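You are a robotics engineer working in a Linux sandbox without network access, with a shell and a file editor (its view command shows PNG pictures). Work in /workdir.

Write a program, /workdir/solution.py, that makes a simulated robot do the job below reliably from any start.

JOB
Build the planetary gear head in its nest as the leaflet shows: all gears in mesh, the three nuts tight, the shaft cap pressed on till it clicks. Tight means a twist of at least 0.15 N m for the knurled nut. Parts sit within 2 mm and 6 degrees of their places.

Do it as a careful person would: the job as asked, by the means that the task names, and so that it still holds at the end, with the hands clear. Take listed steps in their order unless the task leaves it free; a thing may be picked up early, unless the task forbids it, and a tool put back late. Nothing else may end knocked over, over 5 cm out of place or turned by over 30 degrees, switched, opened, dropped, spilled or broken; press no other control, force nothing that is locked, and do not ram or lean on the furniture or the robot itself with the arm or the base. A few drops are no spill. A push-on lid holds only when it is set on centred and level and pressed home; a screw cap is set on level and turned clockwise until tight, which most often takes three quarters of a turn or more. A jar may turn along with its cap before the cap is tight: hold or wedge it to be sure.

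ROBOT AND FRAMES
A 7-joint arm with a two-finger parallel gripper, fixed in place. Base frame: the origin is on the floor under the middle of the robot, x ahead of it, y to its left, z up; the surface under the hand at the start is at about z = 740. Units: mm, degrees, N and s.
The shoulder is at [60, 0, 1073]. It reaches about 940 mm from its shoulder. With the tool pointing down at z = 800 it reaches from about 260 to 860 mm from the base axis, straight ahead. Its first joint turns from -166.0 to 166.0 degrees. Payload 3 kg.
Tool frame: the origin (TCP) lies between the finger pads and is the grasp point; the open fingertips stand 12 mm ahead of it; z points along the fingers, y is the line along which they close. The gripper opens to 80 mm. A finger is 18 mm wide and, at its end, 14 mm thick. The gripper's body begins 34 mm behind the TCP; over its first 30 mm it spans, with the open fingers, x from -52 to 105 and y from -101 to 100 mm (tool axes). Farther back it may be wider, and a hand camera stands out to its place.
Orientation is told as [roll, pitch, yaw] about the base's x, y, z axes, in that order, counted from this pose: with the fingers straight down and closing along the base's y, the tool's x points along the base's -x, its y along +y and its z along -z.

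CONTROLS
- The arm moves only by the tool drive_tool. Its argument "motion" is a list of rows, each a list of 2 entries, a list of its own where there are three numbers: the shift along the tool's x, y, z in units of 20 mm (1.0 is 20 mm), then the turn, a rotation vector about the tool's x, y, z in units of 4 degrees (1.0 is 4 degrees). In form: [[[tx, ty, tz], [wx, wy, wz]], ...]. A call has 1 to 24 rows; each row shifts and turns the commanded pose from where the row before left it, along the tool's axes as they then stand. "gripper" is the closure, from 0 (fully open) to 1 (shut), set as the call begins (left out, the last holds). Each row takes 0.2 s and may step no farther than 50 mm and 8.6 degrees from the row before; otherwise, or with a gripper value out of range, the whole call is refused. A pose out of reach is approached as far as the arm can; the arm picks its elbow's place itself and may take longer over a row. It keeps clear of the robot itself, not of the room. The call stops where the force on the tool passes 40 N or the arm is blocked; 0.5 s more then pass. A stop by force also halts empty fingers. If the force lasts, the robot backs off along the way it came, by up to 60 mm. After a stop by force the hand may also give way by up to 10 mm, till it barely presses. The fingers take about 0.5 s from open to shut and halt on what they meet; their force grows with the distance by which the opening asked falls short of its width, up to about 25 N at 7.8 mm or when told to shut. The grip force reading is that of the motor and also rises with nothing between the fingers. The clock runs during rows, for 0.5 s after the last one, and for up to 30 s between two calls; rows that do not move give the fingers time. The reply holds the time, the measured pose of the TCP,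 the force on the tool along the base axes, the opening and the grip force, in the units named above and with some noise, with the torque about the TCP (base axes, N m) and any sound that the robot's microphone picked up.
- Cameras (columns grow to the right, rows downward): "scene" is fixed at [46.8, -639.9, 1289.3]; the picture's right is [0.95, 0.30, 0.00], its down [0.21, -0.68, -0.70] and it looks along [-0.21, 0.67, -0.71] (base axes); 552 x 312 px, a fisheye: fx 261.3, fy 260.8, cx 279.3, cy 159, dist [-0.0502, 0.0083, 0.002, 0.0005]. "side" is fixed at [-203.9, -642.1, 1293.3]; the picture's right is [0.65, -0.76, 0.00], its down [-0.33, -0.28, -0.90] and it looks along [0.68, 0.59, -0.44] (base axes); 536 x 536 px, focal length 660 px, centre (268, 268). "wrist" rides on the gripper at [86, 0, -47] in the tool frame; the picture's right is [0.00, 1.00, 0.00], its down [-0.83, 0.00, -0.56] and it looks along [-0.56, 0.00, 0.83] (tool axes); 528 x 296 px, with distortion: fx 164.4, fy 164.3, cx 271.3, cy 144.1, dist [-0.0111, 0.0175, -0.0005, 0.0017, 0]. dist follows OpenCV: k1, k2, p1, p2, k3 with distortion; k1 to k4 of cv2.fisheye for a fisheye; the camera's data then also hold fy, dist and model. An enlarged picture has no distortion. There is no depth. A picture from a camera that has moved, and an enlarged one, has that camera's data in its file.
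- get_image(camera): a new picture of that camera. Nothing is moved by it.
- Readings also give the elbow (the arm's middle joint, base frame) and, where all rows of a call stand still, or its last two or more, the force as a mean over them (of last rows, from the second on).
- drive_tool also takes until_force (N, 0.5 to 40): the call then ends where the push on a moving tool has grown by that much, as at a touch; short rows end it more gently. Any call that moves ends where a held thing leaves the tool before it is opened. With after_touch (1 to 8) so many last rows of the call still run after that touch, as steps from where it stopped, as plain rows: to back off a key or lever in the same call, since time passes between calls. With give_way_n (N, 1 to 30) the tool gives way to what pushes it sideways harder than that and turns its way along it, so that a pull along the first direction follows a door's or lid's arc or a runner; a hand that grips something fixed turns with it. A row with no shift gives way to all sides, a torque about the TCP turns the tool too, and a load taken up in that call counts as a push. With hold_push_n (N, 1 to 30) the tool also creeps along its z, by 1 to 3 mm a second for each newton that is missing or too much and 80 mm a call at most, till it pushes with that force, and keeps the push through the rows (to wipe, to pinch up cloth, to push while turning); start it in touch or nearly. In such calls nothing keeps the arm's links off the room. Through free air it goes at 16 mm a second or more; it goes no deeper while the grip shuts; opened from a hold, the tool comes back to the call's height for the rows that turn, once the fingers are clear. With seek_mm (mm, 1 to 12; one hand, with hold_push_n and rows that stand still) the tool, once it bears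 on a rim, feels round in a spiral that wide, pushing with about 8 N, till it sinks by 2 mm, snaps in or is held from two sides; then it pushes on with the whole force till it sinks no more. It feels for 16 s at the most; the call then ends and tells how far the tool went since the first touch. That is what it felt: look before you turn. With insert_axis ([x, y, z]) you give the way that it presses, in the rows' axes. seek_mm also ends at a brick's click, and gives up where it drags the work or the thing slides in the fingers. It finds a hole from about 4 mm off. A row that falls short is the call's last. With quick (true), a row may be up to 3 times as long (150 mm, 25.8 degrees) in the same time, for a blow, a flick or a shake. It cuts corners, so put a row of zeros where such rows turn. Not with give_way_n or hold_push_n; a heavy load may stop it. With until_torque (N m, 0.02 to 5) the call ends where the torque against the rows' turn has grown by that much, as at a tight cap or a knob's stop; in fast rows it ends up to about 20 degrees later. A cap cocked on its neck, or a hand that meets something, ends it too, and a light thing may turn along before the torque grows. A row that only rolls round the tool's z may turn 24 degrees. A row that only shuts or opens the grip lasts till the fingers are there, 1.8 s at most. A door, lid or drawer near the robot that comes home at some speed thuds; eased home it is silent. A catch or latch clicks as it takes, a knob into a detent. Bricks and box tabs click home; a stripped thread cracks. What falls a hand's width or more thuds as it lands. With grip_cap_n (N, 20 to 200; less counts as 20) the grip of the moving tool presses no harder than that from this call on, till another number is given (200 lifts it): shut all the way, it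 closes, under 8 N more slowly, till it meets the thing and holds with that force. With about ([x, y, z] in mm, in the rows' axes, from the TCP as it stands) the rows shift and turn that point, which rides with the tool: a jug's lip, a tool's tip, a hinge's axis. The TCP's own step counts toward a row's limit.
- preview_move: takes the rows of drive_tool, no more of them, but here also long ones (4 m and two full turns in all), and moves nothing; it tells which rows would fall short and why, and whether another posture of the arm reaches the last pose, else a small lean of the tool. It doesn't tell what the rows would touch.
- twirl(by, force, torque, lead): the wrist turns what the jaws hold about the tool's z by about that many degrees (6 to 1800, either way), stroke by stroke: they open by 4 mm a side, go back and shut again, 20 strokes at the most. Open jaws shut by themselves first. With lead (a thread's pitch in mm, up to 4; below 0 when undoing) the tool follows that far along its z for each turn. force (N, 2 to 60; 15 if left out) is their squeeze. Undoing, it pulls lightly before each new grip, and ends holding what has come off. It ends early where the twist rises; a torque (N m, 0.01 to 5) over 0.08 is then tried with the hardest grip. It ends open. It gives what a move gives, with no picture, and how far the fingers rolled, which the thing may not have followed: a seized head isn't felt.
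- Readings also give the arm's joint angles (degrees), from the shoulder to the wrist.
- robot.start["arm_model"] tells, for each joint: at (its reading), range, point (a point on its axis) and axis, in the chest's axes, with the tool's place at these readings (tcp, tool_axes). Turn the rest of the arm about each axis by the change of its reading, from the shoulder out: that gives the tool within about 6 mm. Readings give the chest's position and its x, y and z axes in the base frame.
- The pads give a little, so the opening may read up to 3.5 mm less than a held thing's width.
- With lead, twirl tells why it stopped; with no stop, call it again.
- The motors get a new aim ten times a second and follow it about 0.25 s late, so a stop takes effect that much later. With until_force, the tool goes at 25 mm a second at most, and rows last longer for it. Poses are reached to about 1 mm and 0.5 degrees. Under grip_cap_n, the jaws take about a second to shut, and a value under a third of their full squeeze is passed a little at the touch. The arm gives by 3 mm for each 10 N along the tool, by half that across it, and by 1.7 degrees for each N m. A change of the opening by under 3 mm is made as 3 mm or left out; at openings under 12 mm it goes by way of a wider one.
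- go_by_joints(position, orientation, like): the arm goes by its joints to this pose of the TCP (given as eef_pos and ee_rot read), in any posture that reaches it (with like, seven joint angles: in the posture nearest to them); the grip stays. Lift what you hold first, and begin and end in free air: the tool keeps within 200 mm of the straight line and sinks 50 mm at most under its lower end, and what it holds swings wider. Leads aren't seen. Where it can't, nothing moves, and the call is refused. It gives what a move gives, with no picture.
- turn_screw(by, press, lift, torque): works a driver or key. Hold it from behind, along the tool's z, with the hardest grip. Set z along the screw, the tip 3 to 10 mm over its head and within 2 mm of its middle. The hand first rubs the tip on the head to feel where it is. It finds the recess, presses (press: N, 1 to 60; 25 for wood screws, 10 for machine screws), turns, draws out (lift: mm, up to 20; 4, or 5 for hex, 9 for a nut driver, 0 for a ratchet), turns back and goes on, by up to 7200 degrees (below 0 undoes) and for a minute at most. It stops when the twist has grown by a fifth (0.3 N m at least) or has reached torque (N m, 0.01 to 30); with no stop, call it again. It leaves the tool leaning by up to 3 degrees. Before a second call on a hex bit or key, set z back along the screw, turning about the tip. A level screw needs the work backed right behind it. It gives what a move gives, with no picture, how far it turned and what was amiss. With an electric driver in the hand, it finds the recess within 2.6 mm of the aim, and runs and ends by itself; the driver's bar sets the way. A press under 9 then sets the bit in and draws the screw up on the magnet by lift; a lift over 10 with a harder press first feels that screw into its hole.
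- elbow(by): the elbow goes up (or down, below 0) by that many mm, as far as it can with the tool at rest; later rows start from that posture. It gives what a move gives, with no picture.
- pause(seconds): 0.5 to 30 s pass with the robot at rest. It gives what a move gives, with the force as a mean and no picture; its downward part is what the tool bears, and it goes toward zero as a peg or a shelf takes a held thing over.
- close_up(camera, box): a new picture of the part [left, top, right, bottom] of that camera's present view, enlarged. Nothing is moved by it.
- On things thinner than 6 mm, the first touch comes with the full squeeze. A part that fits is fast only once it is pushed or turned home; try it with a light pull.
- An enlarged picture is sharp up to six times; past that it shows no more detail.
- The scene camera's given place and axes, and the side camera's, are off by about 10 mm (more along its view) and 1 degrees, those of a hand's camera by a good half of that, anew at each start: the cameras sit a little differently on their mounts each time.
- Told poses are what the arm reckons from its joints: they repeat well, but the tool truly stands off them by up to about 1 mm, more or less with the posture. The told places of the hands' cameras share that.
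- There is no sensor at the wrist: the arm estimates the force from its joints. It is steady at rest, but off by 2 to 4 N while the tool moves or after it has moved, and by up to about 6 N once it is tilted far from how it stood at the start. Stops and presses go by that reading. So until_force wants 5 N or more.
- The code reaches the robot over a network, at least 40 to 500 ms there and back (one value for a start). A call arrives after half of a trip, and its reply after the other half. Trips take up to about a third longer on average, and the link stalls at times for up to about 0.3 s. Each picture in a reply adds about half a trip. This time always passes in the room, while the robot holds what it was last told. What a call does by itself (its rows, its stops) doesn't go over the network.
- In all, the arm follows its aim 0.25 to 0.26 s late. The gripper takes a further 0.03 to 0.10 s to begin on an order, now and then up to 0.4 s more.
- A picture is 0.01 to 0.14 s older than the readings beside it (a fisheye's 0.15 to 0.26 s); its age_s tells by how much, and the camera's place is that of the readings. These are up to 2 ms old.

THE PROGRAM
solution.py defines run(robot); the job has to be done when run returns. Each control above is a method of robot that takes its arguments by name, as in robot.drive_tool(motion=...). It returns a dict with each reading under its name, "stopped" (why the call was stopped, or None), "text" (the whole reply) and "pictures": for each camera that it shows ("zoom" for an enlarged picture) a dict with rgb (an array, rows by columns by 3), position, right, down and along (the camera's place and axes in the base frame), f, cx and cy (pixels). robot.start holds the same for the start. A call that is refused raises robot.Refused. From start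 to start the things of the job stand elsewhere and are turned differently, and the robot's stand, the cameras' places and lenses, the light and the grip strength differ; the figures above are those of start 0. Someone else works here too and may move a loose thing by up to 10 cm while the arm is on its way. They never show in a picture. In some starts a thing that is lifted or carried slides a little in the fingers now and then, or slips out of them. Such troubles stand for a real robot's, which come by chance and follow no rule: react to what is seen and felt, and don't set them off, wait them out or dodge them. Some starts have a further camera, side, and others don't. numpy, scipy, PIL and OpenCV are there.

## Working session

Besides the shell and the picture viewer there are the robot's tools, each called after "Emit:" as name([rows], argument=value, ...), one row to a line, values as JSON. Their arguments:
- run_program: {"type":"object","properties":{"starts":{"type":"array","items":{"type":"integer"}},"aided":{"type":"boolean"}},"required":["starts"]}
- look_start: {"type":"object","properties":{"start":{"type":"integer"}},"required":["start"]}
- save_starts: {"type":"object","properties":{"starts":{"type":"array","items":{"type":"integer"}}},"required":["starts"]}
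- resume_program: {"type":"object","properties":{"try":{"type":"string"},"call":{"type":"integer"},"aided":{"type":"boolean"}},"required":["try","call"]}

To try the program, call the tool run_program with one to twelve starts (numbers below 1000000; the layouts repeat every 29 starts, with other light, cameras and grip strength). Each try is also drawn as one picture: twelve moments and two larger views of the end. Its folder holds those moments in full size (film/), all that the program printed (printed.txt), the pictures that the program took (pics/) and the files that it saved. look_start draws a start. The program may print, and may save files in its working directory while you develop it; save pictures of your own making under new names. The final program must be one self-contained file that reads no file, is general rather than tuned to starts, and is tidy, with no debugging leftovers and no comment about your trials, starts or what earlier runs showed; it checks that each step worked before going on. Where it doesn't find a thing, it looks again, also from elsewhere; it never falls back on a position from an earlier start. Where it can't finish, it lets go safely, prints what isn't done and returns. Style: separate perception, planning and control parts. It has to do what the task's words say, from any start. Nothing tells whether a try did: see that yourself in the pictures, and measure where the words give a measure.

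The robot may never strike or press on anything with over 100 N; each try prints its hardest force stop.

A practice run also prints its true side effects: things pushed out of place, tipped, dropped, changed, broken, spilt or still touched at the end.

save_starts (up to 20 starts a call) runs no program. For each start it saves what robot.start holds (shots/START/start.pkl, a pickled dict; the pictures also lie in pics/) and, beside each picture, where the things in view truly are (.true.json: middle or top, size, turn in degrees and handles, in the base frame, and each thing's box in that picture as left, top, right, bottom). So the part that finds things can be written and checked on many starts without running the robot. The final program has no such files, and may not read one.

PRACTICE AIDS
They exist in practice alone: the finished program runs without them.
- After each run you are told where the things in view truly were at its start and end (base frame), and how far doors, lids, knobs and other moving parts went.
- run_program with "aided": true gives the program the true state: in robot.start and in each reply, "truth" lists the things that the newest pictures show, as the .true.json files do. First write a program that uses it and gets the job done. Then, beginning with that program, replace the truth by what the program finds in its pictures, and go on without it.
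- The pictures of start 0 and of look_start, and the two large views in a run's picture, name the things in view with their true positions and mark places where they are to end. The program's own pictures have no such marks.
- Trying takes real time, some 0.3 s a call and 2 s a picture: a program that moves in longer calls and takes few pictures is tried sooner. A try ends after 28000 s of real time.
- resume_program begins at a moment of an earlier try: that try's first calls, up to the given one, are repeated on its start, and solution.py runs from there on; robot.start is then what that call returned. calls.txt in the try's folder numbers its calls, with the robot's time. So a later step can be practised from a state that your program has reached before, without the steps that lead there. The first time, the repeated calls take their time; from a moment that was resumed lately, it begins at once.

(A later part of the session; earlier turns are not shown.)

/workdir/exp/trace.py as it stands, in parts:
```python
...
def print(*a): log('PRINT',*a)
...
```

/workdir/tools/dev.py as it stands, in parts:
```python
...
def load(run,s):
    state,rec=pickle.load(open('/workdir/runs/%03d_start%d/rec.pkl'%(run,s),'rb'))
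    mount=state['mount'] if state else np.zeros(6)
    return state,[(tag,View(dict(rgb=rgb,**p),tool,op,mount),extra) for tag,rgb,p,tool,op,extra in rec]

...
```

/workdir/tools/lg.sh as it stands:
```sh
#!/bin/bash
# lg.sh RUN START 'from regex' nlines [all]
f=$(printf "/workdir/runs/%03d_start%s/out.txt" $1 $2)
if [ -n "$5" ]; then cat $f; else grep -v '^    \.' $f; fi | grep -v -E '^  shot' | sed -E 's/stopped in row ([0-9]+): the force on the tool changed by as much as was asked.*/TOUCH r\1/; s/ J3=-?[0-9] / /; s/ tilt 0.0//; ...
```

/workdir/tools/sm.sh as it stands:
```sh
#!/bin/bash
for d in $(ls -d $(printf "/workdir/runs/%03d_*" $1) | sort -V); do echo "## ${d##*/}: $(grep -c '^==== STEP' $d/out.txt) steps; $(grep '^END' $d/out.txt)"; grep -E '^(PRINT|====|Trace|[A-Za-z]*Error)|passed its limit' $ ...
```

Emit:
run_program(starts=[7,21,4,17])

```text
start 7: the program ran to its end; ended at 3452 s after 1495 calls; force stops 1, the hardest at 46 N; side effects: none; picture: runs/030_start7/film.png
truly, at the start (base frame, mm): output flange middle [424.0, 385.0, 776.0], turned 14.0 degrees; gear head bearing middle [582.0, 347.0, 745.0], turned -141.0 degrees; gear head bearing middle [347.0, 200.0, 745.0], turned 15.0 degrees; output carrier middle [651.0, 18.0, 772.0], turned -85.0 degrees; stage carrier middle [502.0, -233.0, 755.0], turned -166.0 degrees; tall ring gear middle [558.0, 235.0, 755.0], turned -25.0 degrees; short ring gear middle [376.0, -58.0, 749.0], turned -105.0 degrees; steel planet gear middle [397.0, 39.0, 746.0], turned 22.0 degrees; steel planet gear middle [653.0, 229.0, 746.0], turned 171.0 degrees; steel planet gear middle [651.0, 482.0, 746.0], turned -91.0 degrees; nylon planet gear middle [571.0, -352.0, 746.0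], turned 103.0 degrees; nylon planet gear middle [645.0, -521.0, 746.0], turned 172.0 degrees; nylon planet gear middle [352.0, -196.0, 746.0], turned -164.0 degrees; input pinion middle [643.0, -206.0, 763.0], turned 19.0 degrees; input flange middle [546.0, -122.0, 749.0], turned -82.0 degrees; knurled nut middle [525.0, -332.0, 748.0], turned -65.0 degrees
truly, at the end (base frame, mm): output flange middle [517.0, 0.0, 810.0], turned -1.0 degrees; gear head bearing middle [582.0, 347.0, 745.0], turned -141.0 degrees; gear head bearing middle [510.0, 0.0, 790.0], turned 1.0 degrees; output carrier middle [510.0, 0.0, 781.0], turned -59.0 degrees; stage carrier middle [510.0, 0.0, 816.0], turned -175.0 degrees; tall ring gear middle [517.0, 0.0, 797.0], turned -1.0 degrees; short ring gear middle [507.0, -6.0, 822.0], turned -121.0 degrees; steel planet gear middle [531.0, 0.0, 807.0], turned 21.0 degrees; steel planet gear middle [500.0, 17.0, 807.0], turned -147.0 degrees; steel planet gear middle [500.0, -17.0, 807.0], turned -124.0 degrees; nylon planet gear middle [498.0, 17.0, 825.0], turned 179.0 degrees; nylon planet gear middle [502.0, -18.0, 825.0], turned -14.0 degrees; nylon planet gear middle [530.0, 2.0, 825.0], turned -132.0 degrees; input pinion middle [510.0, 0.0, 842.0], turned 31.0 degrees; input flange middle [507.0, -6.0, 841.0], turned -121.0 degrees; knurled nut middle [488.0, 39.0, 848.0], turned 95.0 degrees

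start 21: the program ran to its end; ended at 2572 s after 1082 calls; force stops 0; side effects: none; picture: runs/030_start21/film.png
truly, at the start (base frame, mm): output flange middle [427.0, -66.0, 776.0], turned -139.0 degrees; gear head bearing middle [512.0, 96.0, 745.0], turned -168.0 degrees; gear head bearing middle [542.0, 222.0, 745.0], turned 163.0 degrees; output carrier middle [777.0, 406.0, 772.0], turned -65.0 degrees; stage carrier middle [643.0, 75.0, 755.0], turned -104.0 degrees; tall ring gear middle [662.0, 243.0, 755.0], turned 153.0 degrees; short ring gear middle [493.0, -356.0, 749.0], turned -136.0 degrees; steel planet gear middle [413.0, 227.0, 746.0], turned -46.0 degrees; steel planet gear middle [456.0, 73.0, 746.0], turned 171.0 degrees; steel planet gear middle [671.0, 410.0, 746.0], turned 162.0 degrees; nylon planet gear middle [857.0, -194.0, 746.0], turned 19.0 degrees; nylon planet gear middle [483.0, -188.0, 746.0], turned 52.0 degrees; nylon planet gear middle [808.0, -417.0, 746.0], turned -87.0 degrees; input pinion middle [657.0, -456.0, 763.0], turned -144.0 degrees; input flange middle [643.0, -316.0, 749.0], turned 149.0 degrees; knurled nut middle [615.0, -211.0, 748.0], turned 105.0 degrees
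truly, at the end (base frame, mm): output flange middle [557.0, -6.0, 810.0], turned -120.0 degrees; gear head bearing middle [560.0, 0.0, 790.0], turned 177.0 degrees; gear head bearing middle [542.0, 222.0, 745.0], turned 163.0 degrees; output carrier middle [560.0, 0.0, 781.0], turned -60.0 degrees; stage carrier middle [560.0, 0.0, 816.0], turned 62.0 degrees; tall ring gear middle [557.0, 6.0, 797.0], turned 120.0 degrees; short ring gear middle [557.0, -6.0, 822.0], turned -120.0 degrees; steel planet gear middle [550.0, 17.0, 807.0], turned -49.0 degrees; steel planet gear middle [580.0, 0.0, 807.0], turned -169.0 degrees; steel planet gear middle [550.0, -17.0, 807.0], turned 118.0 degrees; nylon planet gear middle [550.0, 17.0, 825.0], turned 20.0 degrees; nylon planet gear middle [580.0, 1.0, 825.0], turned 70.0 degrees; nylon planet gear middle [550.0, -18.0, 825.0], turned -100.0 degrees; input pinion middle [560.0, 0.0, 842.0], turned -113.0 degrees; input flange middle [557.0, 6.0, 841.0], turned 120.0 degrees; knurled nut middle [538.0, 39.0, 848.0], turned -110.0 degrees

start 4: the program ran to its end; ended at 2286 s after 893 calls; force stops 0; side effects: none; picture: runs/030_start4/film.png
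truly, at the start (base frame, mm): output flange middle [288.0, 475.0, 776.0], turned 123.0 degrees; gear head bearing middle [261.0, 582.0, 745.0], turned 126.0 degrees; gear head bearing middle [452.0, 643.0, 745.0], turned -3.0 degrees; output carrier middle [384.0, 335.0, 778.0], turned 142.0 degrees; stage carrier middle [610.0, 377.0, 755.0], turned -55.0 degrees; tall ring gear middle [163.0, 818.0, 755.0], turned 81.0 degrees; short ring gear middle [519.0, 447.0, 749.0], turned -68.0 degrees; steel planet gear middle [157.0, 542.0, 746.0], turned -177.0 degrees; steel planet gear middle [167.0, 472.0, 746.0], turned -150.0 degrees; steel planet gear middle [58.0, 614.0, 746.0], turned -169.0 degrees; nylon planet gear middle [639.0, 86.0, 746.0], turned -79.0 degrees; nylon planet gear middle [438.0, 285.0, 746.0], turned 48.0 degrees; nylon planet gear middle [844.0, 147.0, 746.0], turned -132.0 degrees; input pinion middle [697.0, 150.0, 763.0], turned 132.0 degrees; input flange middle [645.0, 249.0, 749.0], turned -177.0 degrees; knurled nut middle [472.0, 66.0, 748.0], turned -78.0 degrees
truly, at the end (base frame, mm): output flange middle [401.0, 401.0, 810.0], turned 45.0 degrees; gear head bearing middle [396.0, 396.0, 790.0], turned 111.0 degrees; gear head bearing middle [445.0, 219.0, 745.0], turned -5.0 degrees; output carrier middle [396.0, 396.0, 781.0], turned 103.0 degrees; stage carrier middle [396.0, 396.0, 816.0], turned -22.0 degrees; tall ring gear middle [401.0, 401.0, 797.0], turned 45.0 degrees; short ring gear middle [401.0, 400.0, 822.0], turned 45.0 degrees; steel planet gear middle [377.0, 402.0, 807.0], turned -145.0 degrees; steel planet gear middle [411.0, 410.0, 807.0], turned 168.0 degrees; steel planet gear middle [401.0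, 376.0, 807.0], turned 168.0 degrees; nylon planet gear middle [377.0, 404.0, 825.0], turned -13.0 degrees; nylon planet gear middle [412.0, 408.0, 825.0], turned 31.0 degrees; nylon planet gear middle [399.0, 376.0, 825.0], turned -110.0 degrees; input pinion middle [396.0, 396.0, 842.0], turned 162.0 degrees; input flange middle [389.0, 398.0, 841.0], turned 164.0 degrees; knurled nut middle [353.0, 407.0, 848.0], turned 85.0 degrees

start 17: the program ran to its end; ended at 3328 s after 1541 calls; force stops 0; side effects: none; picture: runs/030_start17/film.png
truly, at the start (base frame, mm): output flange middle [429.0, 174.0, 776.0], turned -172.0 degrees; gear head bearing middle [388.0, 362.0, 745.0], turned -15.0 degrees; gear head bearing middle [512.0, 571.0, 745.0], turned 24.0 degrees; output carrier middle [638.0, 92.0, 772.0], turned 42.0 degrees; stage carrier middle [350.0, -3.0, 755.0], turned 112.0 degrees; tall ring gear middle [499.0, 407.0, 755.0], turned 143.0 degrees; short ring gear middle [622.0, -42.0, 749.0], turned 88.0 degrees; steel planet gear middle [619.0, 199.0, 746.0], turned -139.0 degrees; steel planet gear middle [633.0, 407.0, 746.0], turned -5.0 degrees; steel planet gear middle [816.0, 443.0, 746.0], turned 146.0 degrees; nylon planet gear middle [367.0, -181.0, 746.0], turned -22.0 degrees; nylon planet gear middle [362.0, -243.0, 746.0], turned 37.0 degrees; nylon planet gear middle [494.0, -181.0, 746.0], turned 165.0 degrees; input pinion middle [539.0, 129.0, 763.0], turned -60.0 degrees; input flange middle [604.0, -196.0, 749.0], turned -77.0 degrees; knurled nut middle [402.0, -104.0, 748.0], turned -24.0 degrees
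truly, at the end (base frame, mm): output flange middle [457.0, 56.0, 810.0], turned 120.0 degrees; gear head bearing middle [460.0, 51.0, 790.0], turned -45.0 degrees; gear head bearing middle [512.0, 571.0, 745.0], turned 24.0 degrees; output carrier middle [460.0, 51.0, 781.0], turned 61.0 degrees; stage carrier middle [460.0, 51.0, 816.0], turned 67.0 degrees; tall ring gear middle [457.0, 56.0, 797.0], turned 120.0 degrees; short ring gear middle [457.0, 56.0, 822.0], turned 120.0 degrees; steel planet gear middle [480.0, 51.0, 807.0], turned 66.0 degrees; steel planet gear middle [450.0, 68.0, 807.0], turned -2.0 degrees; steel planet gear middle [450.0, 33.0, 807.0], turned 92.0 degrees; nylon planet gear middle [448.0, 67.0, 825.0], turned 36.0 degrees; nylon planet gear middle [452.0, 32.0, 825.0], turned 83.0 degrees; nylon planet gear middle [480.0, 53.0, 825.0], turned 176.0 degrees; input pinion middle [460.0, 51.0, 842.0], turned 151.0 degrees; input flange middle [467.0, 50.0, 841.0], turned 0.0 degrees; knurled nut middle [504.0, 50.0, 848.0], turned 74.0 degrees
```

```bash
cd /workdir; tools/sm.sh 30; tools/lg.sh 30 21 'STEP knurled nut/0' 75
```

```text
## 030_start4: 18 steps; END real 7775 cpu 170
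   [steel planet gear/2] the steel planet gear is not where it was just now
      4    [bearing/0 call 684] the bearing does not slide into its place
   [bearing/0 call 684] Stopped: the bearing did not go in. Not built in: bearing, shaft cap.
## 030_start7: 17 steps; END real 7610 cpu 263
   [bearing/0 call 94] #126 limit at 46
   [nylon planet gear/1] the nylon planet gear is not seen in its seat
      2    [nylon planet gear/1] the nylon planet gear does not slide into its place
   [nylon planet gear/1] the nylon planet gear slipped out of the fingers and fell into its place
   [knurled nut/2 call] the nut does not get tight
      3    [knurled nut/2 call] no knurled nut is to be seen
   [knurled nut/2 call] Stopped: the knurled nut did not go in. Not built in: knurled nut, bearing, shaft cap.
## 030_start17: 17 steps; END real 6176 cpu 286
   [knurled nut/1 call] the nut does not get tight
      4    [knurled nut/2 call] no knurled nut is to be seen
   [knurled nut/2 call] Stopped: the knurled nut did not go in. Not built in: knurled nut, bearing, shaft cap.
## 030_start21: 16 steps; END real 6340 cpu 203
   [tall ring gear/0] the tall ring gear slipped out of the fingers
   [knurled nut/0 call] the knurled nut slipped out of the fingers
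   [knurled nut/1 call] the knurled nut slipped out of the fingers
      2    [knurled nut/1 call] the nut does not get tight
   [knurled nut/1 call] no knurled nut is to be seen
   [knurled nut/1 call] Stopped: the knurled nut did not go in. Not built in: knurled nut, knurled nut, bearing, shaft cap.
==== STEP knurled nut/0 call 542 real 1354
  plan (grip(90.0, 0.0) lean 22 gap 10, False) heading 90
   #543 drive n1 gripp=0.625 t935 [585.1 0.6 899.4] [-0.1 0.0 0.3] F[2 0 -1] w29.9 g0 J7=-1 
> look_closely knurled nut [530.33 -79.39 740.50] yaw 0.0 90.00
  identify look_closely [530.63 -78.92] -> knurled nut [530.07 -80.04 740.50] yaw 0.0
  plan (grip(90.0, 0.0) lean 22 gap 10, False) heading 90
> pick knurled nut [530.07 -80.04 740.50] yaw 0.0 view grip(90.0, 0.0) lean 22 gap 10
  measure [529.92 -80.05 740.24] yaw 0.0 moved [-0.14 -0.01 -0.26] score 0.74
   #551 drive n5 until=8 t950 [530.2 -83.7 759.1] [0.0 -22.3 90.3] F[0 0 1] w29.9 g0 J7=-140 
     tips -27.4 
   #552 drive n1 gripp=1 t951 [530.2 -83.8 759.1] [0.0 -22.2 90.3] F[0 0 1] w18.9 g24 J7=-140 
  shut [ 2.25  0.23 19.45] change [-1.4   0.23  0.57] [ 0. -0. -0.] score 0.60 
> set_down
   #555 drive n17  t956 [526.9 -163.6 799.0] [-1.6 -18.6 10.7] F[0 1 -2] w0.0 g19 J7=-95 stopped in row 15: the held thing left the tool; the commanded pose is now the measured one
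! set_down the knurled nut slipped out of the fingers
PRINT the knurled nut slipped out of the fingers; trying again
> recover knurled nut the knurled nut slipped out of the fingers
> survey fn [ 526.9 -163.6  799. ] (320.00)
   #558 drive n1 gripp=0 t959 [527.1 -162.9 808.7] [-1.6 -18.6 10.9] F[1 0 -2] w79.9 g0 J7=-92 
  patches 1
  identify scan [ 533.6  -197.85] -> knurled nut [531.47 -196.46 740.50] yaw 0.0
  plan (grip(0.0, 0.0) lean 0 gap 10, True) heading 0
   #563 drive n1 gripp=0.625 t968 [540.5 -182.6 986.2] [-0.1 19.9 -20.8] F[1 0 0] w29.5 g0 J3=-12 J7=-2 
> look_closely knurled nut [676.55 -97.20 740.50] yaw 0.0 0.00
  identify look_closely [678.39 -97.68] -> knurled nut [676.29 -97.49 740.50] yaw 0.0
  plan (grip(0.0, 0.0) lean 0 gap 10, True) heading 0
> pick knurled nut [676.29 -97.49 740.50] yaw 0.0 view grip(0.0, 0.0) lean 0 gap 10
  measure [676.32 -97.53 740.50] yaw 0.0 moved [ 0.03 -0.04  0.  ] score 0.82
   #571 drive n4 until=8 t982 [676.6 -97.6 759.7] [-0.1 0.1 -0.3] F[1 0 1] w29.5 g0 J7=-11 
     tips -26.8 
   #572 drive n1 gripp=1 t982 [676.6 -97.7 759.7] [-0.1 0.1 0.2] F[2 -1 1] w18.7 g24 J7=-12 
  shut [-0.01  0.23 19.2 ] change [-0.25  0.21 -0.  ] [0. 0. 0.] score 0.93 
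> insert knurled nut/0 [604.71 0.44 840.50] yaw 40.0
  held knurled nut [-0.19  0.46 18.97] change [-0.18  0.23 -0.22] [ 0.01  0.04 -0.  ] score 0.88 
   #580 drive n4 until=7 t994 [604.8 -0.0 865.2] [0.0 0.1 40.1] F[3 0 0] w18.7 g24 J7=-38 TOUCH r4
     tips 78.7 load [44.41 0.01 71.72] yaw 39.9 tilt 0.1
> screw_on [604.71 0.44 840.50] yaw 40.0
   #581 twirl n0 by=1.8e+03 lead=0.4 torqu=0.3 force=20 t1053 [604.9 -0.2 862.6] [-0.6 -0.2 -140.4] F[2 0 -1] w29.9 g0 J3=-45 J7=119 fingers rolled: 1080.0 | strokes: 7
   #582 twirl n0 by=1.8e+03 lead=0.4 torqu=0.3 force=20 t1129 [604.8 -0.7 862.6] [0.0 0.5 -64.7] F[2 -1 0] w30.8 g0 J3=-27 J7=52 fingers rolled: 992.0 | strokes: 8 | stopped: it turns too ha
   #583 drive n1 gripp=0.65 t1130 [604.8 -0.7 862.5] [0.0 0.5 -64.7] F[2 -1 0] w27.7 g0 J3=-27 J7=52 
   #586 elbow n0 by=200 t1134 [615.4 -22.5 900.5] [0.1 -0.1 -64.6] F[2 1 -1] w27.7 g0 J3=-29 J7=53 out of reach, approached as far as the arm can: row 1
   #588 drive n1 gripp=0 t1136 [615.0 -22.2 900.4] [0.1 0.0 -64.6] F[1 1 -1] w79.9 g0 J3=-29 J7=53 
  seated knurled nut [-0.30 0.21 0.47] yaw 0.0 tilt 0.3 score 0.82
==== STEP knurled nut/1 call 589 real 2409
  plan (grip(15.0, 0.0) lean 0 gap 10, True) heading 15
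   #590 drive n1 gripp=0.625 t1138 [615.0 -22.2 900.4] [0.1 0.0 -64.6] F[1 1 -1] w30.1 g0 J3=-29 J7=53 
> look_closely knurled nut [531.47 -196.46 740.50] yaw 0.0 15.00
  identify look_closely [ 532.19 -196.65] -> knurled nut [532.40 -197.01 740.50] yaw -0.0
  plan (grip(15.0, 0.0) lean 0 gap 10, True) heading 15
> pick knurled nut [532.40 -197.01 740.50] yaw -0.0 view grip(15.0, 0.0) lean 0 gap 10
  measure [529.14 -197.06 740.45] yaw -0.0 moved [-3.25 -0.05 -0.05] score 0.26
   #598 drive n4 until=8 t1150 [529.1 -197.5 761.0] [0.2 0.2 15.2] F[1 -1 0] w30.1 g0 J3=-14 J7=-53 
     tips -25.5 
   #599 drive n1 gripp=1 t1152 [529.1 -197.5 761.1] [0.3 0.2 15.2] F[1 -1 0] w18.0 g24 J3=-14 J7=-53 
  shut [ 0.64  0.23 20.66] change [0.87 0.29 0.  ] [-0.  0.  0.] score 0.31 
! pick the knurled nut slipped out of the fingers
PRINT the knurled nut slipped out of the fingers; trying again
> recover knurled nut the knurled nut slipped out of the fingers
> survey fn [ 529.  -197.1  775. ] (320.00)
   #604 drive n1 gripp=0 t1157 [528.8 -197.3 785.3] [0.3 0.2 15.2] F[2 0 -1] w79.6 g0 J3=-16 J7=-52 
  patches 1
  identify scan [ 542.42 -206.53] -> knurled nut [541.17 -206.55 756.50] yaw -180.0 tilt 180.0
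  plan (grip(30.0, 0.0) lean 0 gap 10, True) heading 30
   #609 drive n1 gripp=0.625 t1164 [540.3 -176.6 986.6] [-0.4 19.9 19.5] F[1 -1 -2] w30.1 g0 J3=-21 J7=-32 
> look_closely knurled nut [615.76 -210.09 740.50] yaw -0.0 30.00
  identify look_closely [ 616.59 -210.19] -> knurled nut [615.24 -210.01 740.50] yaw 0.0
  plan (grip(30.0, 0.0) lean 0 gap 10, True) heading 30
> pick knurled nut [615.24 -210.01 740.50] yaw 0.0 view grip(30.0, 0.0) lean 0 gap 10
  measure [615.27 -210.06 740.93] yaw 0.0 moved [ 0.04 -0.05  0.43] score 0.83
   #617 drive n4 until=8 t1177 [614.7 -210.0 760.6] [0.0 0.0 29.7] F[3 1 0] w30.1 g0 J3=-12 J7=-62 
     tips -25.9 
   #618 drive n1 gripp=1 t1178 [614.6 -210.0 760.6] [0.0 0.0 29.7] F[3 1 0] w18.7 g24 J3=-12 J7=-62 
  shut [-0.3   0.64 19.67] change [0.26 0.64 0.  ] [0. 0. 0.] score 0.91 
> insert knurled nut/1 [537.96 38.97 840.50] yaw 50.0
  held knurled nut [-0.31  0.36 19.71] change [-0.01 -0.28  0.04] [ 0.03  0.05 -0.  ] score 0.84 
```

```bash
cd /workdir; for s in 4 7 17 21; do echo "## $s"; grep -E 'twirl|STEP knur|STEP bear|seated knurled|screw_on' -B0 runs/030_start$s/out.txt | sed -E 's/n0 by=1.8e\+03 lead=0.4 torqu=0.3 force=20//' | cut -c1-260; done
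```

```text
## 4
==== STEP bearing/0 call 135 real 309
--
==== STEP knurled nut/0 call 567 real 1387
--
> screw_on [427.50 427.74 840.30] yaw 9.9 tilt 0.0
   #589 twirl  t1176 [428.3 426.9 865.2] [-0.6 0.0 -86.6] F[-2 -1 -1] w29.7 g0 J3=-35 J7=119 fingers rolled: 1070.0 | strokes: 7
   #590 twirl  t1247 [428.3 427.2 864.0] [-1.1 -0.2 -87.6] F[0 0 -1] w30.4 g0 J3=-37 J7=119 fingers rolled: 1080.0 | strokes: 7
   #591 twirl  t1310 [428.2 426.4 865.4] [-1.0 0.0 -88.4] F[-2 0 -1] w29.4 g0 J3=-39 J7=118 fingers rolled: 900.0 | strokes: 6
   #592 twirl  t1346 [427.9 427.2 865.9] [-0.3 1.0 18.4] F[-2 1 -1] w29.4 g0 J3=-10 J7=26 fingers rolled: 220.0 | strokes: 4 | stopped: it turns too hard, or the strokes slip, at about 0.26 N m
--
  seated knurled nut [0.04 -0.19 1.07] yaw -0.0 tilt 0.1 score 0.75
--
==== STEP knurled nut/1 call 598 real 2846
--
> screw_on [353.03 407.89 840.30] yaw 64.9 tilt 0.0
   #628 twirl  t1481 [353.1 407.1 863.3] [0.2 0.0 -84.4] F[-1 0 -1] w30.0 g0 J3=-49 J7=119 fingers rolled: 1110.0 | strokes: 7
   #629 twirl  t1541 [353.3 409.0 862.9] [-0.6 0.2 -84.6] F[-1 1 -1] w30.8 g0 J3=-48 J7=118 fingers rolled: 900.0 | strokes: 6
   #630 twirl  t1610 [352.6 407.9 863.0] [-0.3 0.5 11.1] F[-1 0 -1] w30.3 g0 J3=-19 J7=37 fingers rolled: 606.0 | strokes: 6 | stopped: it turns too hard, or the strokes slip, at about 0.27 N m
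--
  seated knurled nut [0.10 0.23 0.73] yaw 0.0 tilt 0.2 score 0.94
--
==== STEP knurled nut/2 call 636 real 4410
--
> screw_on [407.45 353.32 840.30] yaw 29.9 tilt 0.0
   #676 twirl  t1752 [407.6 352.3 863.6] [-0.5 0.9 -91.7] F[0 1 -1] w30.0 g0 J3=-44 J7=119 fingers rolled: 1080.0 | strokes: 7
   #677 twirl  t1813 [407.5 354.1 861.6] [-0.6 0.8 -91.7] F[-1 0 0] w31.0 g0 J3=-43 J7=119 fingers rolled: 900.0 | strokes: 6
   #678 twirl  t1838 [407.2 352.4 862.4] [0.6 1.0 -14.8] F[-1 0 -1] w30.4 g0 J3=-19 J7=52 fingers rolled: 95.0 | strokes: 3 | stopped: it turns too hard, or the strokes slip, at about 0.23 N m
--
  seated knurled nut [-0.41 -0.27 0.09] yaw -0.0 tilt 0.1 score 0.88
--
==== STEP bearing/0 call 684 real 5528
## 7
==== STEP bearing/0 call 94 real 208
--
==== STEP knurled nut/0 call 738 real 2741
--
> screw_on [555.02 0.10 840.50] yaw 10.2 tilt 0.0
   #761 twirl  t1466 [554.7 -0.2 861.9] [-0.5 -0.3 -140.7] F[-1 0 0] w30.0 g0 J3=-52 J7=119 fingers rolled: 1080.0 | strokes: 7
   #762 twirl  t1525 [553.8 -0.7 861.7] [-0.6 0.1 -141.6] F[1 0 0] w30.9 g0 J3=-53 J7=119 fingers rolled: 900.0 | strokes: 6
   #763 twirl  t1592 [554.9 0.2 863.2] [0.6 0.0 23.0] F[-1 1 -1] w30.6 g0 J3=-20 J7=-30 fingers rolled: 544.0 | strokes: 8 | stopped: the twist at the wrist rose to the torque asked for
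--
  seated knurled nut [-0.10 -0.09 0.30] yaw 0.0 tilt 0.2 score 0.91
--
==== STEP knurled nut/1 call 769 real 4116
--
> screw_on [488.15 38.43 840.50] yaw 65.2 tilt 0.0
   #789 twirl  t1688 [487.8 39.1 863.9] [0.0 0.1 -90.8] F[0 -1 -2] w30.9 g0 J3=-2 J7=96 fingers rolled: 1070.0 | strokes: 7
   #790 twirl  t1763 [488.2 38.5 862.8] [0.2 -0.7 -29.6] F[0 1 0] w30.6 g0 J3=1 J7=35 fingers rolled: 1007.0 | strokes: 8 | stopped: it turns too hard, or the strokes slip, at about 0.26 N m
--
  seated knurled nut [0.20 0.10 0.37] yaw -0.0 tilt 0.2 score 0.88
--
==== STEP knurled nut/2 call 796 real 4891
--
> screw_on [488.38 -38.64 840.50] yaw 40.2 tilt 0.0
   #815 twirl  t1858 [487.2 -38.7 863.3] [0.2 0.8 -100.7] F[1 0 -1] w31.2 g0 J3=-5 J7=93 fingers rolled: 1040.0 | strokes: 7
   #816 twirl  t1925 [487.4 -38.6 862.3] [0.4 0.6 -101.6] F[1 0 -1] w30.6 g0 J3=-8 J7=94 fingers rolled: 1080.0 | strokes: 7
   #817 twirl  t1991 [488.2 -39.4 862.6] [0.1 0.8 -101.7] F[-1 1 -1] w29.7 g0 J3=-8 J7=94 fingers rolled: 900.0 | strokes: 6
   #818 twirl  t2054 [487.4 -37.9 862.6] [-0.1 0.3 -102.3] F[0 1 0] w29.7 g0 J3=-8 J7=96 fingers rolled: 900.0 | strokes: 6
! screw_on the nut does not get tight
## 17
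==== STEP bearing/0 call 102 real 215
--
==== STEP knurled nut/0 call 512 real 1293
--
> screw_on [505.17 50.11 840.40] yaw 10.1 tilt 0.0
   #534 twirl  t936 [504.9 49.4 863.5] [0.2 0.4 -89.9] F[0 -1 -1] w30.9 g0 J3=-4 J7=95 fingers rolled: 1030.0 | strokes: 7
   #535 twirl  t1012 [504.6 49.8 862.8] [0.2 -0.3 -61.0] F[0 0 0] w30.4 g0 J3=-3 J7=67 fingers rolled: 1040.0 | strokes: 8 | stopped: it turns too hard, or the strokes slip, at about 0.25 N m
--
  seated knurled nut [-0.27 -0.01 0.29] yaw -0.0 tilt 0.2 score 0.89
--
==== STEP knurled nut/1 call 541 real 2268
--
> screw_on [438.37 88.58 840.40] yaw 65.1 tilt 0.0
   #567 twirl  t1118 [437.9 88.6 862.9] [0.6 -0.4 -90.4] F[0 0 2] w29.9 g0 J3=13 J7=104 fingers rolled: 1070.0 | strokes: 7
   #568 twirl  t1182 [437.8 87.8 864.7] [0.5 -0.5 -80.7] F[-1 0 1] w50.7 g0 J3=10 J7=94 fingers rolled: 890.0 | strokes: 6
   #569 twirl  t1243 [439.5 87.4 864.2] [0.6 -0.5 -80.9] F[0 1 0] w30.4 g0 J3=9 J7=95 fingers rolled: 540.0 | strokes: 8
   #570 twirl  t1307 [438.3 88.6 864.5] [-0.1 -0.5 -81.5] F[0 0 1] w29.6 g0 J3=9 J7=95 fingers rolled: 900.0 | strokes: 6
! screw_on the nut does not get tight
--
> screw_on [438.37 88.58 840.40] yaw 75.1 tilt 0.0
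   #665 twirl  t1550 [439.4 93.8 876.1] [-7.6 -8.8 -64.9] F[1 0 -1] w29.9 g0 J3=9 J7=96 fingers rolled: 1040.0 | strokes: 7
   #666 twirl  t1618 [436.6 95.2 881.9] [-7.4 -9.3 -65.3] F[0 1 0] w30.4 g0 J3=11 J7=96 fingers rolled: 1080.0 | strokes: 7
   #667 twirl  t1621 [436.5 95.8 883.6] [-7.4 -9.3 -65.3] F[0 1 1] w0.0 g10 J3=11 J7=96 fingers rolled: 0.0 | strokes: 0 | stopped: the jaws are shut, and hold nothing
--
  seated knurled nut [0.34 -0.37 -0.52] yaw 0.0 tilt 0.2 score 0.64
--
==== STEP knurled nut/2 call 673 real 4826
## 21
==== STEP bearing/0 call 94 real 202
--
==== STEP knurled nut/0 call 542 real 1354
--
> screw_on [604.71 0.44 840.50] yaw 40.0 tilt 0.0
   #581 twirl  t1053 [604.9 -0.2 862.6] [-0.6 -0.2 -140.4] F[2 0 -1] w29.9 g0 J3=-45 J7=119 fingers rolled: 1080.0 | strokes: 7
   #582 twirl  t1129 [604.8 -0.7 862.6] [0.0 0.5 -64.7] F[2 -1 0] w30.8 g0 J3=-27 J7=52 fingers rolled: 992.0 | strokes: 8 | stopped: it turns too hard, or the strokes slip, at about 0.21 N m
--
  seated knurled nut [-0.30 0.21 0.47] yaw 0.0 tilt 0.3 score 0.82
--
==== STEP knurled nut/1 call 589 real 2409
--
> screw_on [537.96 38.97 840.50] yaw 50.0 tilt 0.0
   #648 twirl  t1292 [537.4 38.6 866.0] [0.4 -0.5 -100.5] F[1 -2 -1] w29.7 g0 J3=-12 J7=103 fingers rolled: 1080.0 | strokes: 7
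   #649 twirl  t1368 [538.0 39.1 864.1] [0.0 -0.8 -101.4] F[1 -1 -1] w30.4 g0 J3=-11 J7=105 fingers rolled: 1080.0 | strokes: 8
   #650 twirl  t1427 [537.6 39.2 865.7] [-0.5 -0.4 -42.4] F[1 -2 -1] w30.2 g0 J3=-4 J7=48 fingers rolled: 662.0 | strokes: 6
   #651 twirl  t1490 [537.5 37.5 867.0] [0.0 -0.8 -92.7] F[2 -2 -1] w29.3 g0 J3=-9 J7=96 fingers rolled: 950.0 | strokes: 6
! screw_on the nut does not get tight
--
> screw_on [537.96 38.97 840.50] yaw 65.0 tilt 0.0
   #836 twirl  t1888 [538.5 37.8 872.7] [-0.3 3.5 -100.3] F[0 -2 0] w30.1 g0 J3=-3 J7=98 fingers rolled: 1080.0 | strokes: 7
   #837 twirl  t1956 [538.4 37.1 874.3] [-0.3 3.8 -100.8] F[1 -1 -1] w30.1 g0 J3=-6 J7=97 fingers rolled: 1080.0 | strokes: 7
   #838 twirl  t2023 [538.6 36.1 878.2] [-0.7 3.6 -101.1] F[1 -1 -1] w31.0 g0 J3=-7 J7=98 fingers rolled: 1080.0 | strokes: 7
   #839 twirl  t2090 [539.0 36.3 881.5] [-0.4 3.3 -102.0] F[1 -1 1] w30.8 g0 J3=-6 J7=99 fingers rolled: 1080.0 | strokes: 7
! screw_on the nut does not get tight
```

```bash
cd /workdir; ls runs/030_start7 | grep -v '^s[0-9]'; ls runs/030_start7/film; ls runs/030_start7/pics | tail -3; grep -v '^    \.' runs/030_start7/out.txt | grep -A22 'STEP knurled nut/2' | cut -c1-200 | tail -12; grep -n -E 'shot [0-9]+ (seated|held)' runs/030_start{4,7,17,21}/out.txt | awk -F: '{print $1,$3}' | awk '{a[$1]=a[$1]" "$3$4} END{for(k in a) print k,a[k]}' | sed 's/held/h/g; s/seated/s/g'
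```

```text
calls.txt
film
film.png
out.txt
pics
printed.txt
rec.pkl
solution.py
00_0s.png
01_84s.png
02_149s.png
03_294s.png
04_572s.png
05_786s.png
06_1079s.png
07_1333s.png
08_1991s.png
09_2714s.png
10_3008s.png
11_3452s.png
994_wrist.png
999_wrist.json
999_wrist.png
     tips -25.8 
   #806 drive n1 gripp=1 t1787 [556.4 -449.5 760.6] [0.2 0.0 -0.2] F[-1 1 -1] w18.9 g31 J3=-6 J7=-46 
  shut [-0.8  -0.14 20.08] change [-0.29 -0.1  -0.  ] [-0. -0. -0.] score 0.95 
  shot 139 shut
> insert knurled nut/2 [488.38 -38.64 840.50] yaw 40.2 tilt 0.0
  held knurled nut [-0.87 -0.22 20.04] change [-0.07 -0.08 -0.04] [-0.02 -0.05 -0.  ] score 0.91 
  shot 140 held
   #814 drive n5 until=7 t1799 [487.2 -39.0 866.3] [0.3 0.0 40.0] F[-1 1 2] w18.9 g31 J3=8 J7=-45 stopped in row 4: the force on the tool changed by as much as was asked; the commanded pose now lies o
     tips 79.8 load [-22.69 -38.42 71.76] yaw 40.0 tilt 0.1
> screw_on [488.38 -38.64 840.50] yaw 40.2 tilt 0.0
   #815 twirl n0 by=1.8e+03 lead=0.4 torqu=0.3 force=20 t1858 [487.2 -38.7 863.3] [0.2 0.8 -100.7] F[1 0 -1] w31.2 g0 J3=-5 J7=93 fingers rolled: 1040.0 | strokes: 7
   #816 twirl n0 by=1.8e+03 lead=0.4 torqu=0.3 force=20 t1925 [487.4 -38.6 862.3] [0.4 0.6 -101.6] F[1 0 -1] w30.6 g0 J3=-8 J7=94 fingers rolled: 1080.0 | strokes: 7
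runs/030_start21/out.txt  7h 8s 12h 13s 17h 21h 22s 31h 32s 36h 37s 41h 42s 46h 47s 51h 52s 56h 57s 61h 62s 66h 70h 71s 75h 79h 80s 84h 85s 89h 90s 99h 100s 109h 110h 126h 145h 149h 150h
runs/030_start7/out.txt  7h 8s 12h 13s 17h 18s 22h 23s 27h 28s 32h 33s 37h 38s 42h 43s 47h 48s 52h 53s 57h 58s 59s 73h 74h 75h 92h 93h 94h 108s 109s 115h 116s 120h 121s 125h 126s 130h 131s 135h 136s 140h
runs/030_start17/out.txt  9h 10s 14h 15s 19h 20s 24h 25s 29h 30s 34h 35s 39h 43h 44s 48h 49s 53h 54s 58h 59s 63h 64s 68h 69s 73h 74s 75s 79h 80s 84h 85s 89h 106h 107h 108s
runs/030_start4/out.txt  11h 15h 16s 20h 21s 25h 29h 30s 34h 38h 39s 43h 44s 48h 49s 58h 59s 63h 64s 68h 69s 73h 74s 78h 79s 83h 87h 88s 92h 93s 97h 98s 102h 103s 107h 108s 112h 116h 117s 121h 122h 123h 127h 128h 129h 133h 134h 135h 139h 140h 141h
```

```bash
cd /workdir; cat > tools/sh.py <<'E'
import sys,cv2,numpy as np,os
ims=[]; cols=3
for a in sys.argv[1:]:
    if a.startswith('c'): cols=int(a[1:]); continue
    run,s,ids=a.split(':')
    for p in ids.split(','):
        x=p.split('-')
        for i in range(int(x[0]),int(x[-1])+1):
            f='/workdir/runs/%03d_start%s/s%03d.jpg'%(int(run),s,i)
            if os.path.exists(f): ims.append(cv2.imread(f))
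H=max(i.shape[0] for i in ims); W=max(i.shape[1] for i in ims)
o=[cv2.copyMakeBorder(i,0,H-i.shape[0],0,W-i.shape[1],0) for i in ims]
while len(o)%cols: o.append(np.zeros_like(o[0]))
cv2.imwrite('/workdir/view/a.png',np.vstack([np.hstack(o[i:i+cols]) for i in range(0,len(o),cols)])); print(len(ims))
E
python3 tools/sh.py 30:7:131,136,140,141 30:4:117,121,122,123 30:21:110,145,149,150; tools/lg.sh 30 4 'STEP bearing/0 call 684' 42
```

```text
12
==== STEP bearing/0 call 684 real 5528
  plan (grip(75.0, -2.0) lean 0 gap 10, True) heading 75
   #685 drive n1 gripp=0.475 t1846 [431.1 347.0 900.5] [-0.1 0.1 -14.8] F[-1 1 -2] w42.0 g0 J3=-21 J7=54 
> look_closely bearing [452.59 642.90 740.30] yaw -0.0 75.00
  identify look_closely [452.84 644.38] -> bearing [452.43 643.43 740.30] yaw -0.0
  plan (grip(75.0, -2.0) lean 0 gap 10, True) heading 75
> pick bearing [452.43 643.43 740.30] yaw -0.0 view grip(75.0, -2.0) lean 0 gap 10
  measure [452.48 643.31 740.82] yaw 0.0 moved [ 0.04 -0.12  0.52] score 0.83
   #693 drive n3 until=8 t1862 [452.7 641.3 756.8] [0.2 0.0 74.8] F[0 1 -1] w42.0 g0 J7=-17 
     tips -29.5 
   #694 drive n1 gripp=1 t1863 [452.7 641.3 756.7] [0.1 0.0 74.8] F[0 0 -1] w30.6 g35 J7=-17 
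  shut [-1.76  0.13 15.88] change [0.12 0.14 0.  ] [-0.  0.  0.] score 0.91 
> insert bearing/0 [395.99 396.32 843.30] yaw 29.9
  held bearing [-1.79 -0.26 15.93] change [-0.04 -0.39  0.05] [-0.01  0.22  0.  ] score 0.83 
   #702 drive n15 until=7 t1877 [396.4 395.0 879.1] [0.0 -0.3 104.5] F[-1 -1 1] w30.6 g35 J7=-54 TOUCH r8
     tips 92.8 load [0.54 0.27 88.88] yaw -15.2 tilt 0.1
   #703 drive n24 hold_=8 t1883 [396.6 395.6 878.0] [-0.2 -0.5 104.5] F[0 -2 8] w30.6 g35 J7=-54 
     tips 91.7 load [1.18 0.57 87.79] yaw -15.2 tilt 0.4
   #704 drive n11 until=7 t1884 [396.4 395.6 876.9] [0.0 -0.4 104.5] F[-1 0 2] w30.6 g35 J7=-54 TOUCH r5
     tips 90.6 load [0.97 0.72 86.69] yaw -15.2 tilt 0.2
   #705 drive n24 hold_=8 t1890 [396.4 394.7 875.7] [-0.2 -0.6 104.6] F[-2 0 8] w30.6 g35 J7=-54 
     tips 89.4 load [0.41 0.10 85.49] yaw -15.1 tilt 0.5
   #706 drive n9 until=7 t1892 [396.7 395.5 875.9] [-0.5 -0.7 104.5] F[0 0 1] w30.6 g35 J7=-54 TOUCH r4
     tips 89.6 load [1.28 0.43 85.70] yaw -15.2 tilt 0.8
   #707 drive n24 hold_=8 t1897 [396.7 395.4 874.1] [-0.2 -0.3 104.5] F[0 0 8] w30.6 g35 J7=-54 
     tips 87.8 load [1.08 0.31 83.88] yaw -15.2 tilt 0.3
   #708 drive n8 until=7 t1899 [396.0 395.2 873.6] [-0.3 -0.5 104.5] F[0 0 1] w30.6 g35 J7=-54 TOUCH r5
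     tips 87.3 load [0.49 0.70 83.39] yaw -15.2 tilt 0.5
  held bearing [-1.68 -0.32 15.64] change [ 0.11 -0.06 -0.28] [-0.02  2.12 -0.  ] score 0.83 
   #718 drive n15 until=7 t1915 [396.5 394.2 878.3] [0.0 -2.3 104.5] F[0 -1 0] w30.6 g35 J7=-57 TOUCH r8
     tips 92.0 load [0.31 -0.03 88.44] yaw -15.2 tilt 0.1
   #719 drive n24 hold_=8 t1921 [397.0 394.6 876.6] [-0.2 -2.5 104.5] F[-1 -1 7] w30.6 g35 J7=-57 
     tips 90.3 load [1.02 -0.08 86.75] yaw -15.2 tilt 0.3
   #720 drive n10 until=7 t1922 [397.0 394.8 876.5] [-0.4 -2.6 104.5] F[-1 -1 1] w30.6 g35 J7=-57 TOUCH r4
     tips 90.2 load [1.22 0.06 86.65] yaw -15.2 tilt 0.5
   #721 drive n24 hold_=8 t1928 [397.0 394.8 875.3] [-0.3 -2.4 104.4] F[-1 -1 7] w30.6 g35 J7=-56 
     tips 89.0 load [1.18 0.02 85.44] yaw -15.3 tilt 0.4
   #722 drive n9 until=7 t1930 [397.3 394.8 875.3] [-0.5 -2.7 104.5] F[0 -1 2] w30.6 g35 J7=-56 TOUCH r4
     tips 89.0 load [1.47 -0.15 85.46] yaw -15.2 tilt 0.7
   #723 drive n24 hold_=8 t1935 [396.3 394.9 874.0] [-0.3 -2.5 104.5] F[0 0 7] w30.6 g35 J7=-56 
     tips 87.7 load [0.76 0.61 84.15] yaw -15.2 tilt 0.4
   #724 drive n8 until=7 t1937 [396.3 395.4 874.4] [-0.3 -2.6 104.5] F[-1 -1 2] w30.6 g35 J7=-56 TOUCH r4
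```

View /workdir/view/a.png

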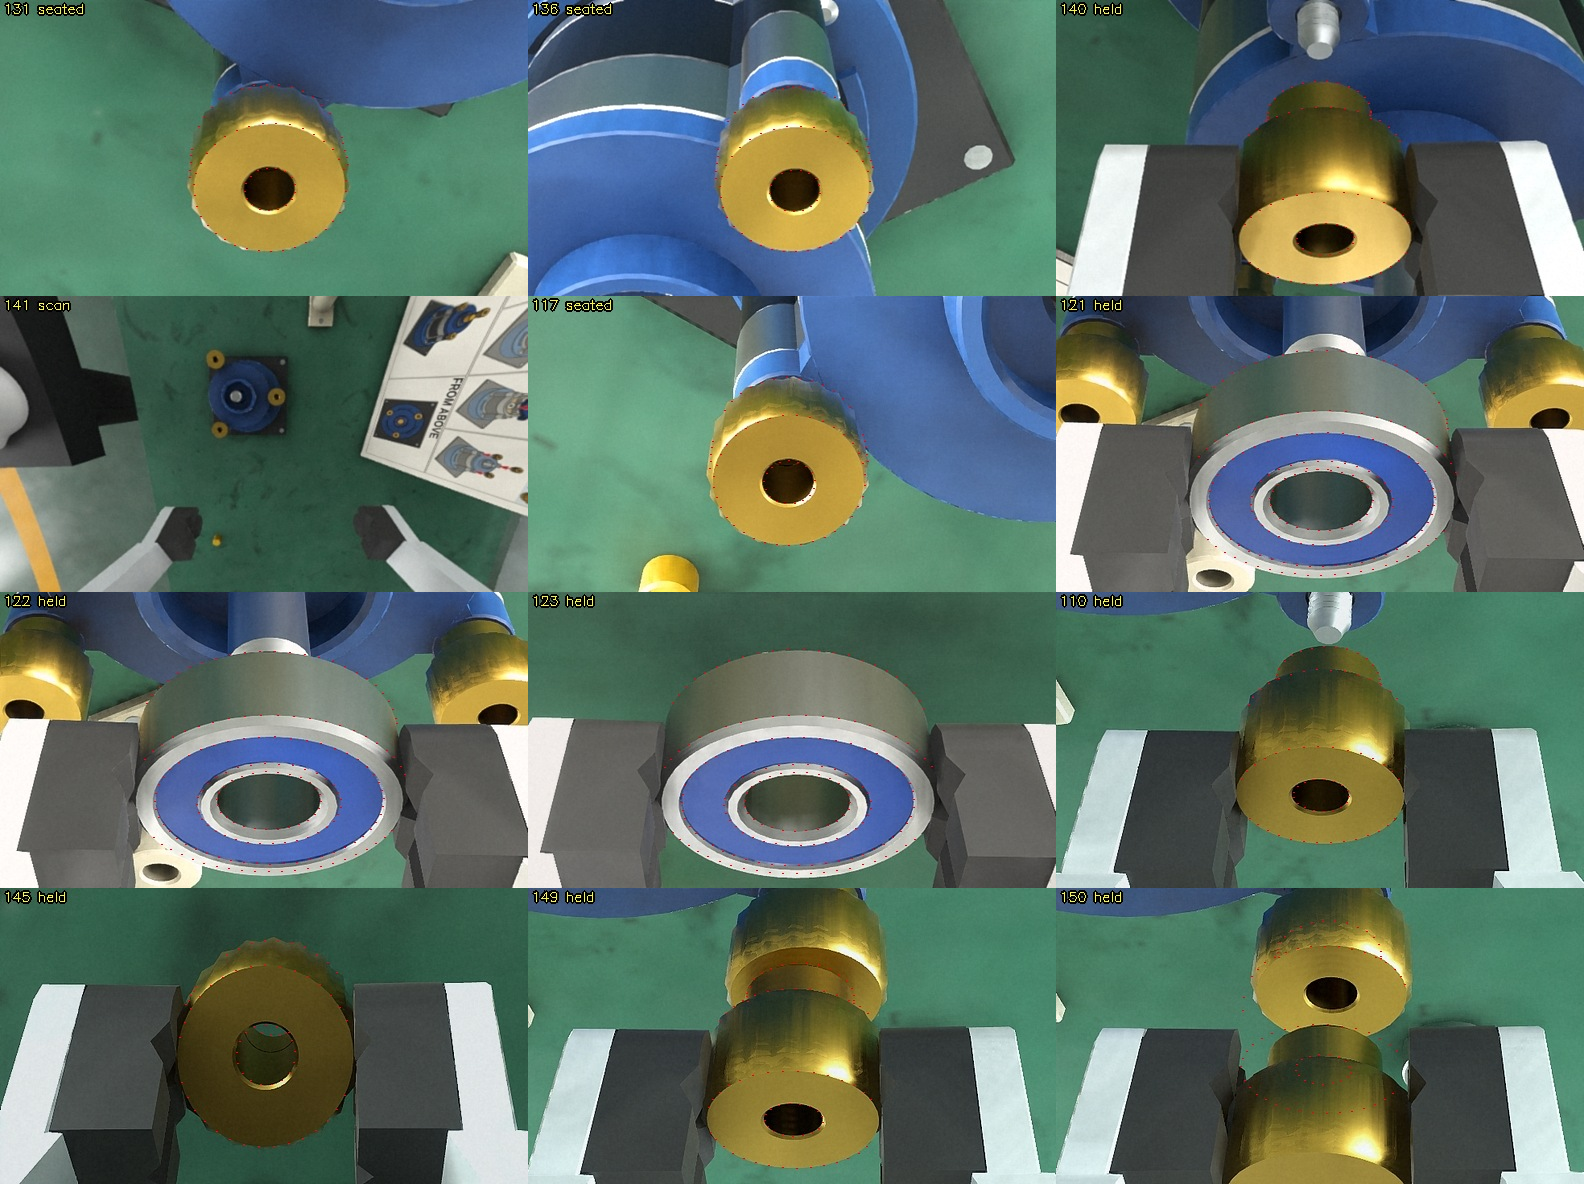

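```bash
cd /workdir; grep -l twirl runs/0[0-2]*/calls.txt; for f in $(grep -l twirl runs/0[0-2]*/calls.txt); do d=$(dirname $f); echo "## $d"; grep twirl $f | cut -c1-150; grep -h -i -E 'twirl|rolled' $d/printed.txt $d/out.txt 2>/dev/null | cut -c1-260 | head -8; done; tools/lg.sh 30 4 '> insert output carrier' 8; ls exp
```

```text
runs/021_start0/calls.txt
## runs/021_start0
118 263.6 s twirl
120 326.8 s twirl
   #118 twirl n0 by=1.8e+03 lead=1 torqu=0.25 force=20 t264 [505.5 99.3 863.4] [-0.6 -0.7 -81.1] F[0 -2 -1] w30.0 g0 J7=95 fingers rolled: 1250.0 | strokes: 8
fingers rolled: 1250.0
   #120 twirl n0 by=1.8e+03 lead=1 torqu=0.25 force=20 t327 [505.7 99.2 863.3] [-0.9 0.1 -54.9] F[1 -2 -2] w30.4 g0 J7=68 fingers rolled: 860.0 | strokes: 7 | stopped: it turns too hard, or the strokes slip, at about 0.17 N m
fingers rolled: 860.0
> insert output carrier/0 [395.99 396.32 749.30] yaw 44.9
   #202 elbow n0 by=200 t421 [396.0 395.3 913.4] [-0.2 -0.6 104.7] F[0 0 -3] w55.0 g35 J3=26 J7=-51 out of reach, approached as far as the arm can: row 1
  held output carrier [-1.08 -0.53 53.11] change [ 0.22 -0.23  0.21] [ 0.07  0.13 -0.01] score 0.82 
   #207 drive n24 until=7 t433 [395.9 394.9 814.9] [0.4 0.1 105.0] F[-1 1 -1] w55.0 g35 J3=20 J7=-43 
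   #208 drive n10 until=7 t436 [396.1 395.3 802.2] [0.2 0.1 105.0] F[0 -1 3] w55.0 g35 J3=19 J7=-42 
     tips 15.9 load [0.15 -0.11 -25.22] yaw 0.0 tilt 0.3
   #209 drive n1 gripp=0.213 t437 [396.0 395.4 802.2] [0.2 0.1 105.0] F[-1 0 0] w63.1 g0 J3=19 J7=-42 
   #213 drive n1 gripp=0 t445 [389.1 420.0 879.4] [0.2 0.1 105.0] F[0 0 -1] w80.0 g0 J3=25 J7=-45 
d1.py
e1.py
e2.py
e3.py
e4.py
harness.py
trace.py
```

```bash
cd /workdir; python3 - <<'E'
import pickle,json
m={}
for s in range(32):
    st=pickle.load(open('shots/%d/start.pkl'%s,'rb')); m[s]=[round(x,1) for x in st['eef_pos']]
print(m)
open('exp/which.py','w').write('''_STARTS=%r
def which_start(robot): return min(_STARTS,key=lambda s:np.linalg.norm(np.array(_STARTS[s])-robot.start['eef_pos']))
'''%m)
E
grep -h -m2 -B3 -A12 'joints allow' runs/030_start4/printed.txt | head -30; python3 - <<'E'
import pickle
st=pickle.load(open('/workdir/shots/0/start.pkl','rb')); print([ (j['range']) for j in st['arm_model']['joints']] if 'joints' in st['arm_model'] else st['arm_model'])
E
```

```text
{0: [529.5, -5.7, 1018.7], 1: [171.5, 331.9, 1097.9], 2: [539.8, -126.9, 1070.2], 3: [371.4, 130.8, 1062.8], 4: [500.0, -66.8, 1073.3], 5: [498.5, -12.3, 1028.8], 6: [402.1, 271.2, 1023.7], 7: [340.5, -250.6, 1081.8], 8: [202.4, 361.1, 1097.1], 9: [217.2, 427.3, 994.5], 10: [17.1, 476.4, 1046.6], 11: [257.1, 452.6, 994.6], 12: [391.8, 168.1, 1069.7], 13: [401.8, -149.4, 1079.6], 14: [74.7, 398.4, 992.3], 15: [166.6, 343.5, 1051.2], 16: [382.4, 75.3, 1062.5], 17: [362.6, -266.9, 997.4], 18: [276.6, 419.4, 1027.8], 19: [398.7, 276.4, 1023.1], 20: [402.8, -51.9, 1014.2], 21: [336.8, -348.9, 1087.3], 22: [405.4, 267.1, 1041.3], 23: [386.6, -43.1, 1079.0], 24: [-16.4, 436.8, 1019.0], 25: [434.3, 65.0, 1074.4], 26: [355.2, 433.3, 1049.8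], 27: [444.3, 59.8, 1092.4], 28: [265.0, 479.2, 1043.5], 29: [428.2, -120.4, 1062.8], 30: [36.4, 427.6, 995.0], 31: [404.5, -79.4, 1060.8]}
{'at': [-0.7, -9.62, 0.0, 137.87, 0.02, 51.66, -0.64], 'range': [[-164.0, 164.0], [-99.0, 99.0], [-164.0, 164.0], [6.0, 174.0], [-164.0, 164.0], [-33.0, 179.0], [-209.0, 119.0]], 'point': [[60.0, 0.0, 0.0], [60.0, 0.0, 0.0], [7.2, 0.6, 311.6], [88.5, -0.3, 325.3], [441.1, -4.6, 152.4], [441.1, -4.6, 152.4], [529.3, -5.7, 45.5]], 'axis': [[0.0, 0.0, 1.0], [0.0121, 0.9999, 0.0], [-0.1671, 0.002, 0.9859], [0.0122, 0.9999, 0.0], [0.7852, -0.0095, -0.6191], [0.0123, 0.9999, 0.0002], [0.0016, 0.0002, -1.0]], 'slides': [False, False, False, False, False, False, False], 'tcp': [529.4, -5.7, -54.5], 'tool_axes': [[-1.0, 0.0011, -0.0016], [0.0011, 1.0, 0.0002], [0.0016, 0.0002, -1.0]]}
```

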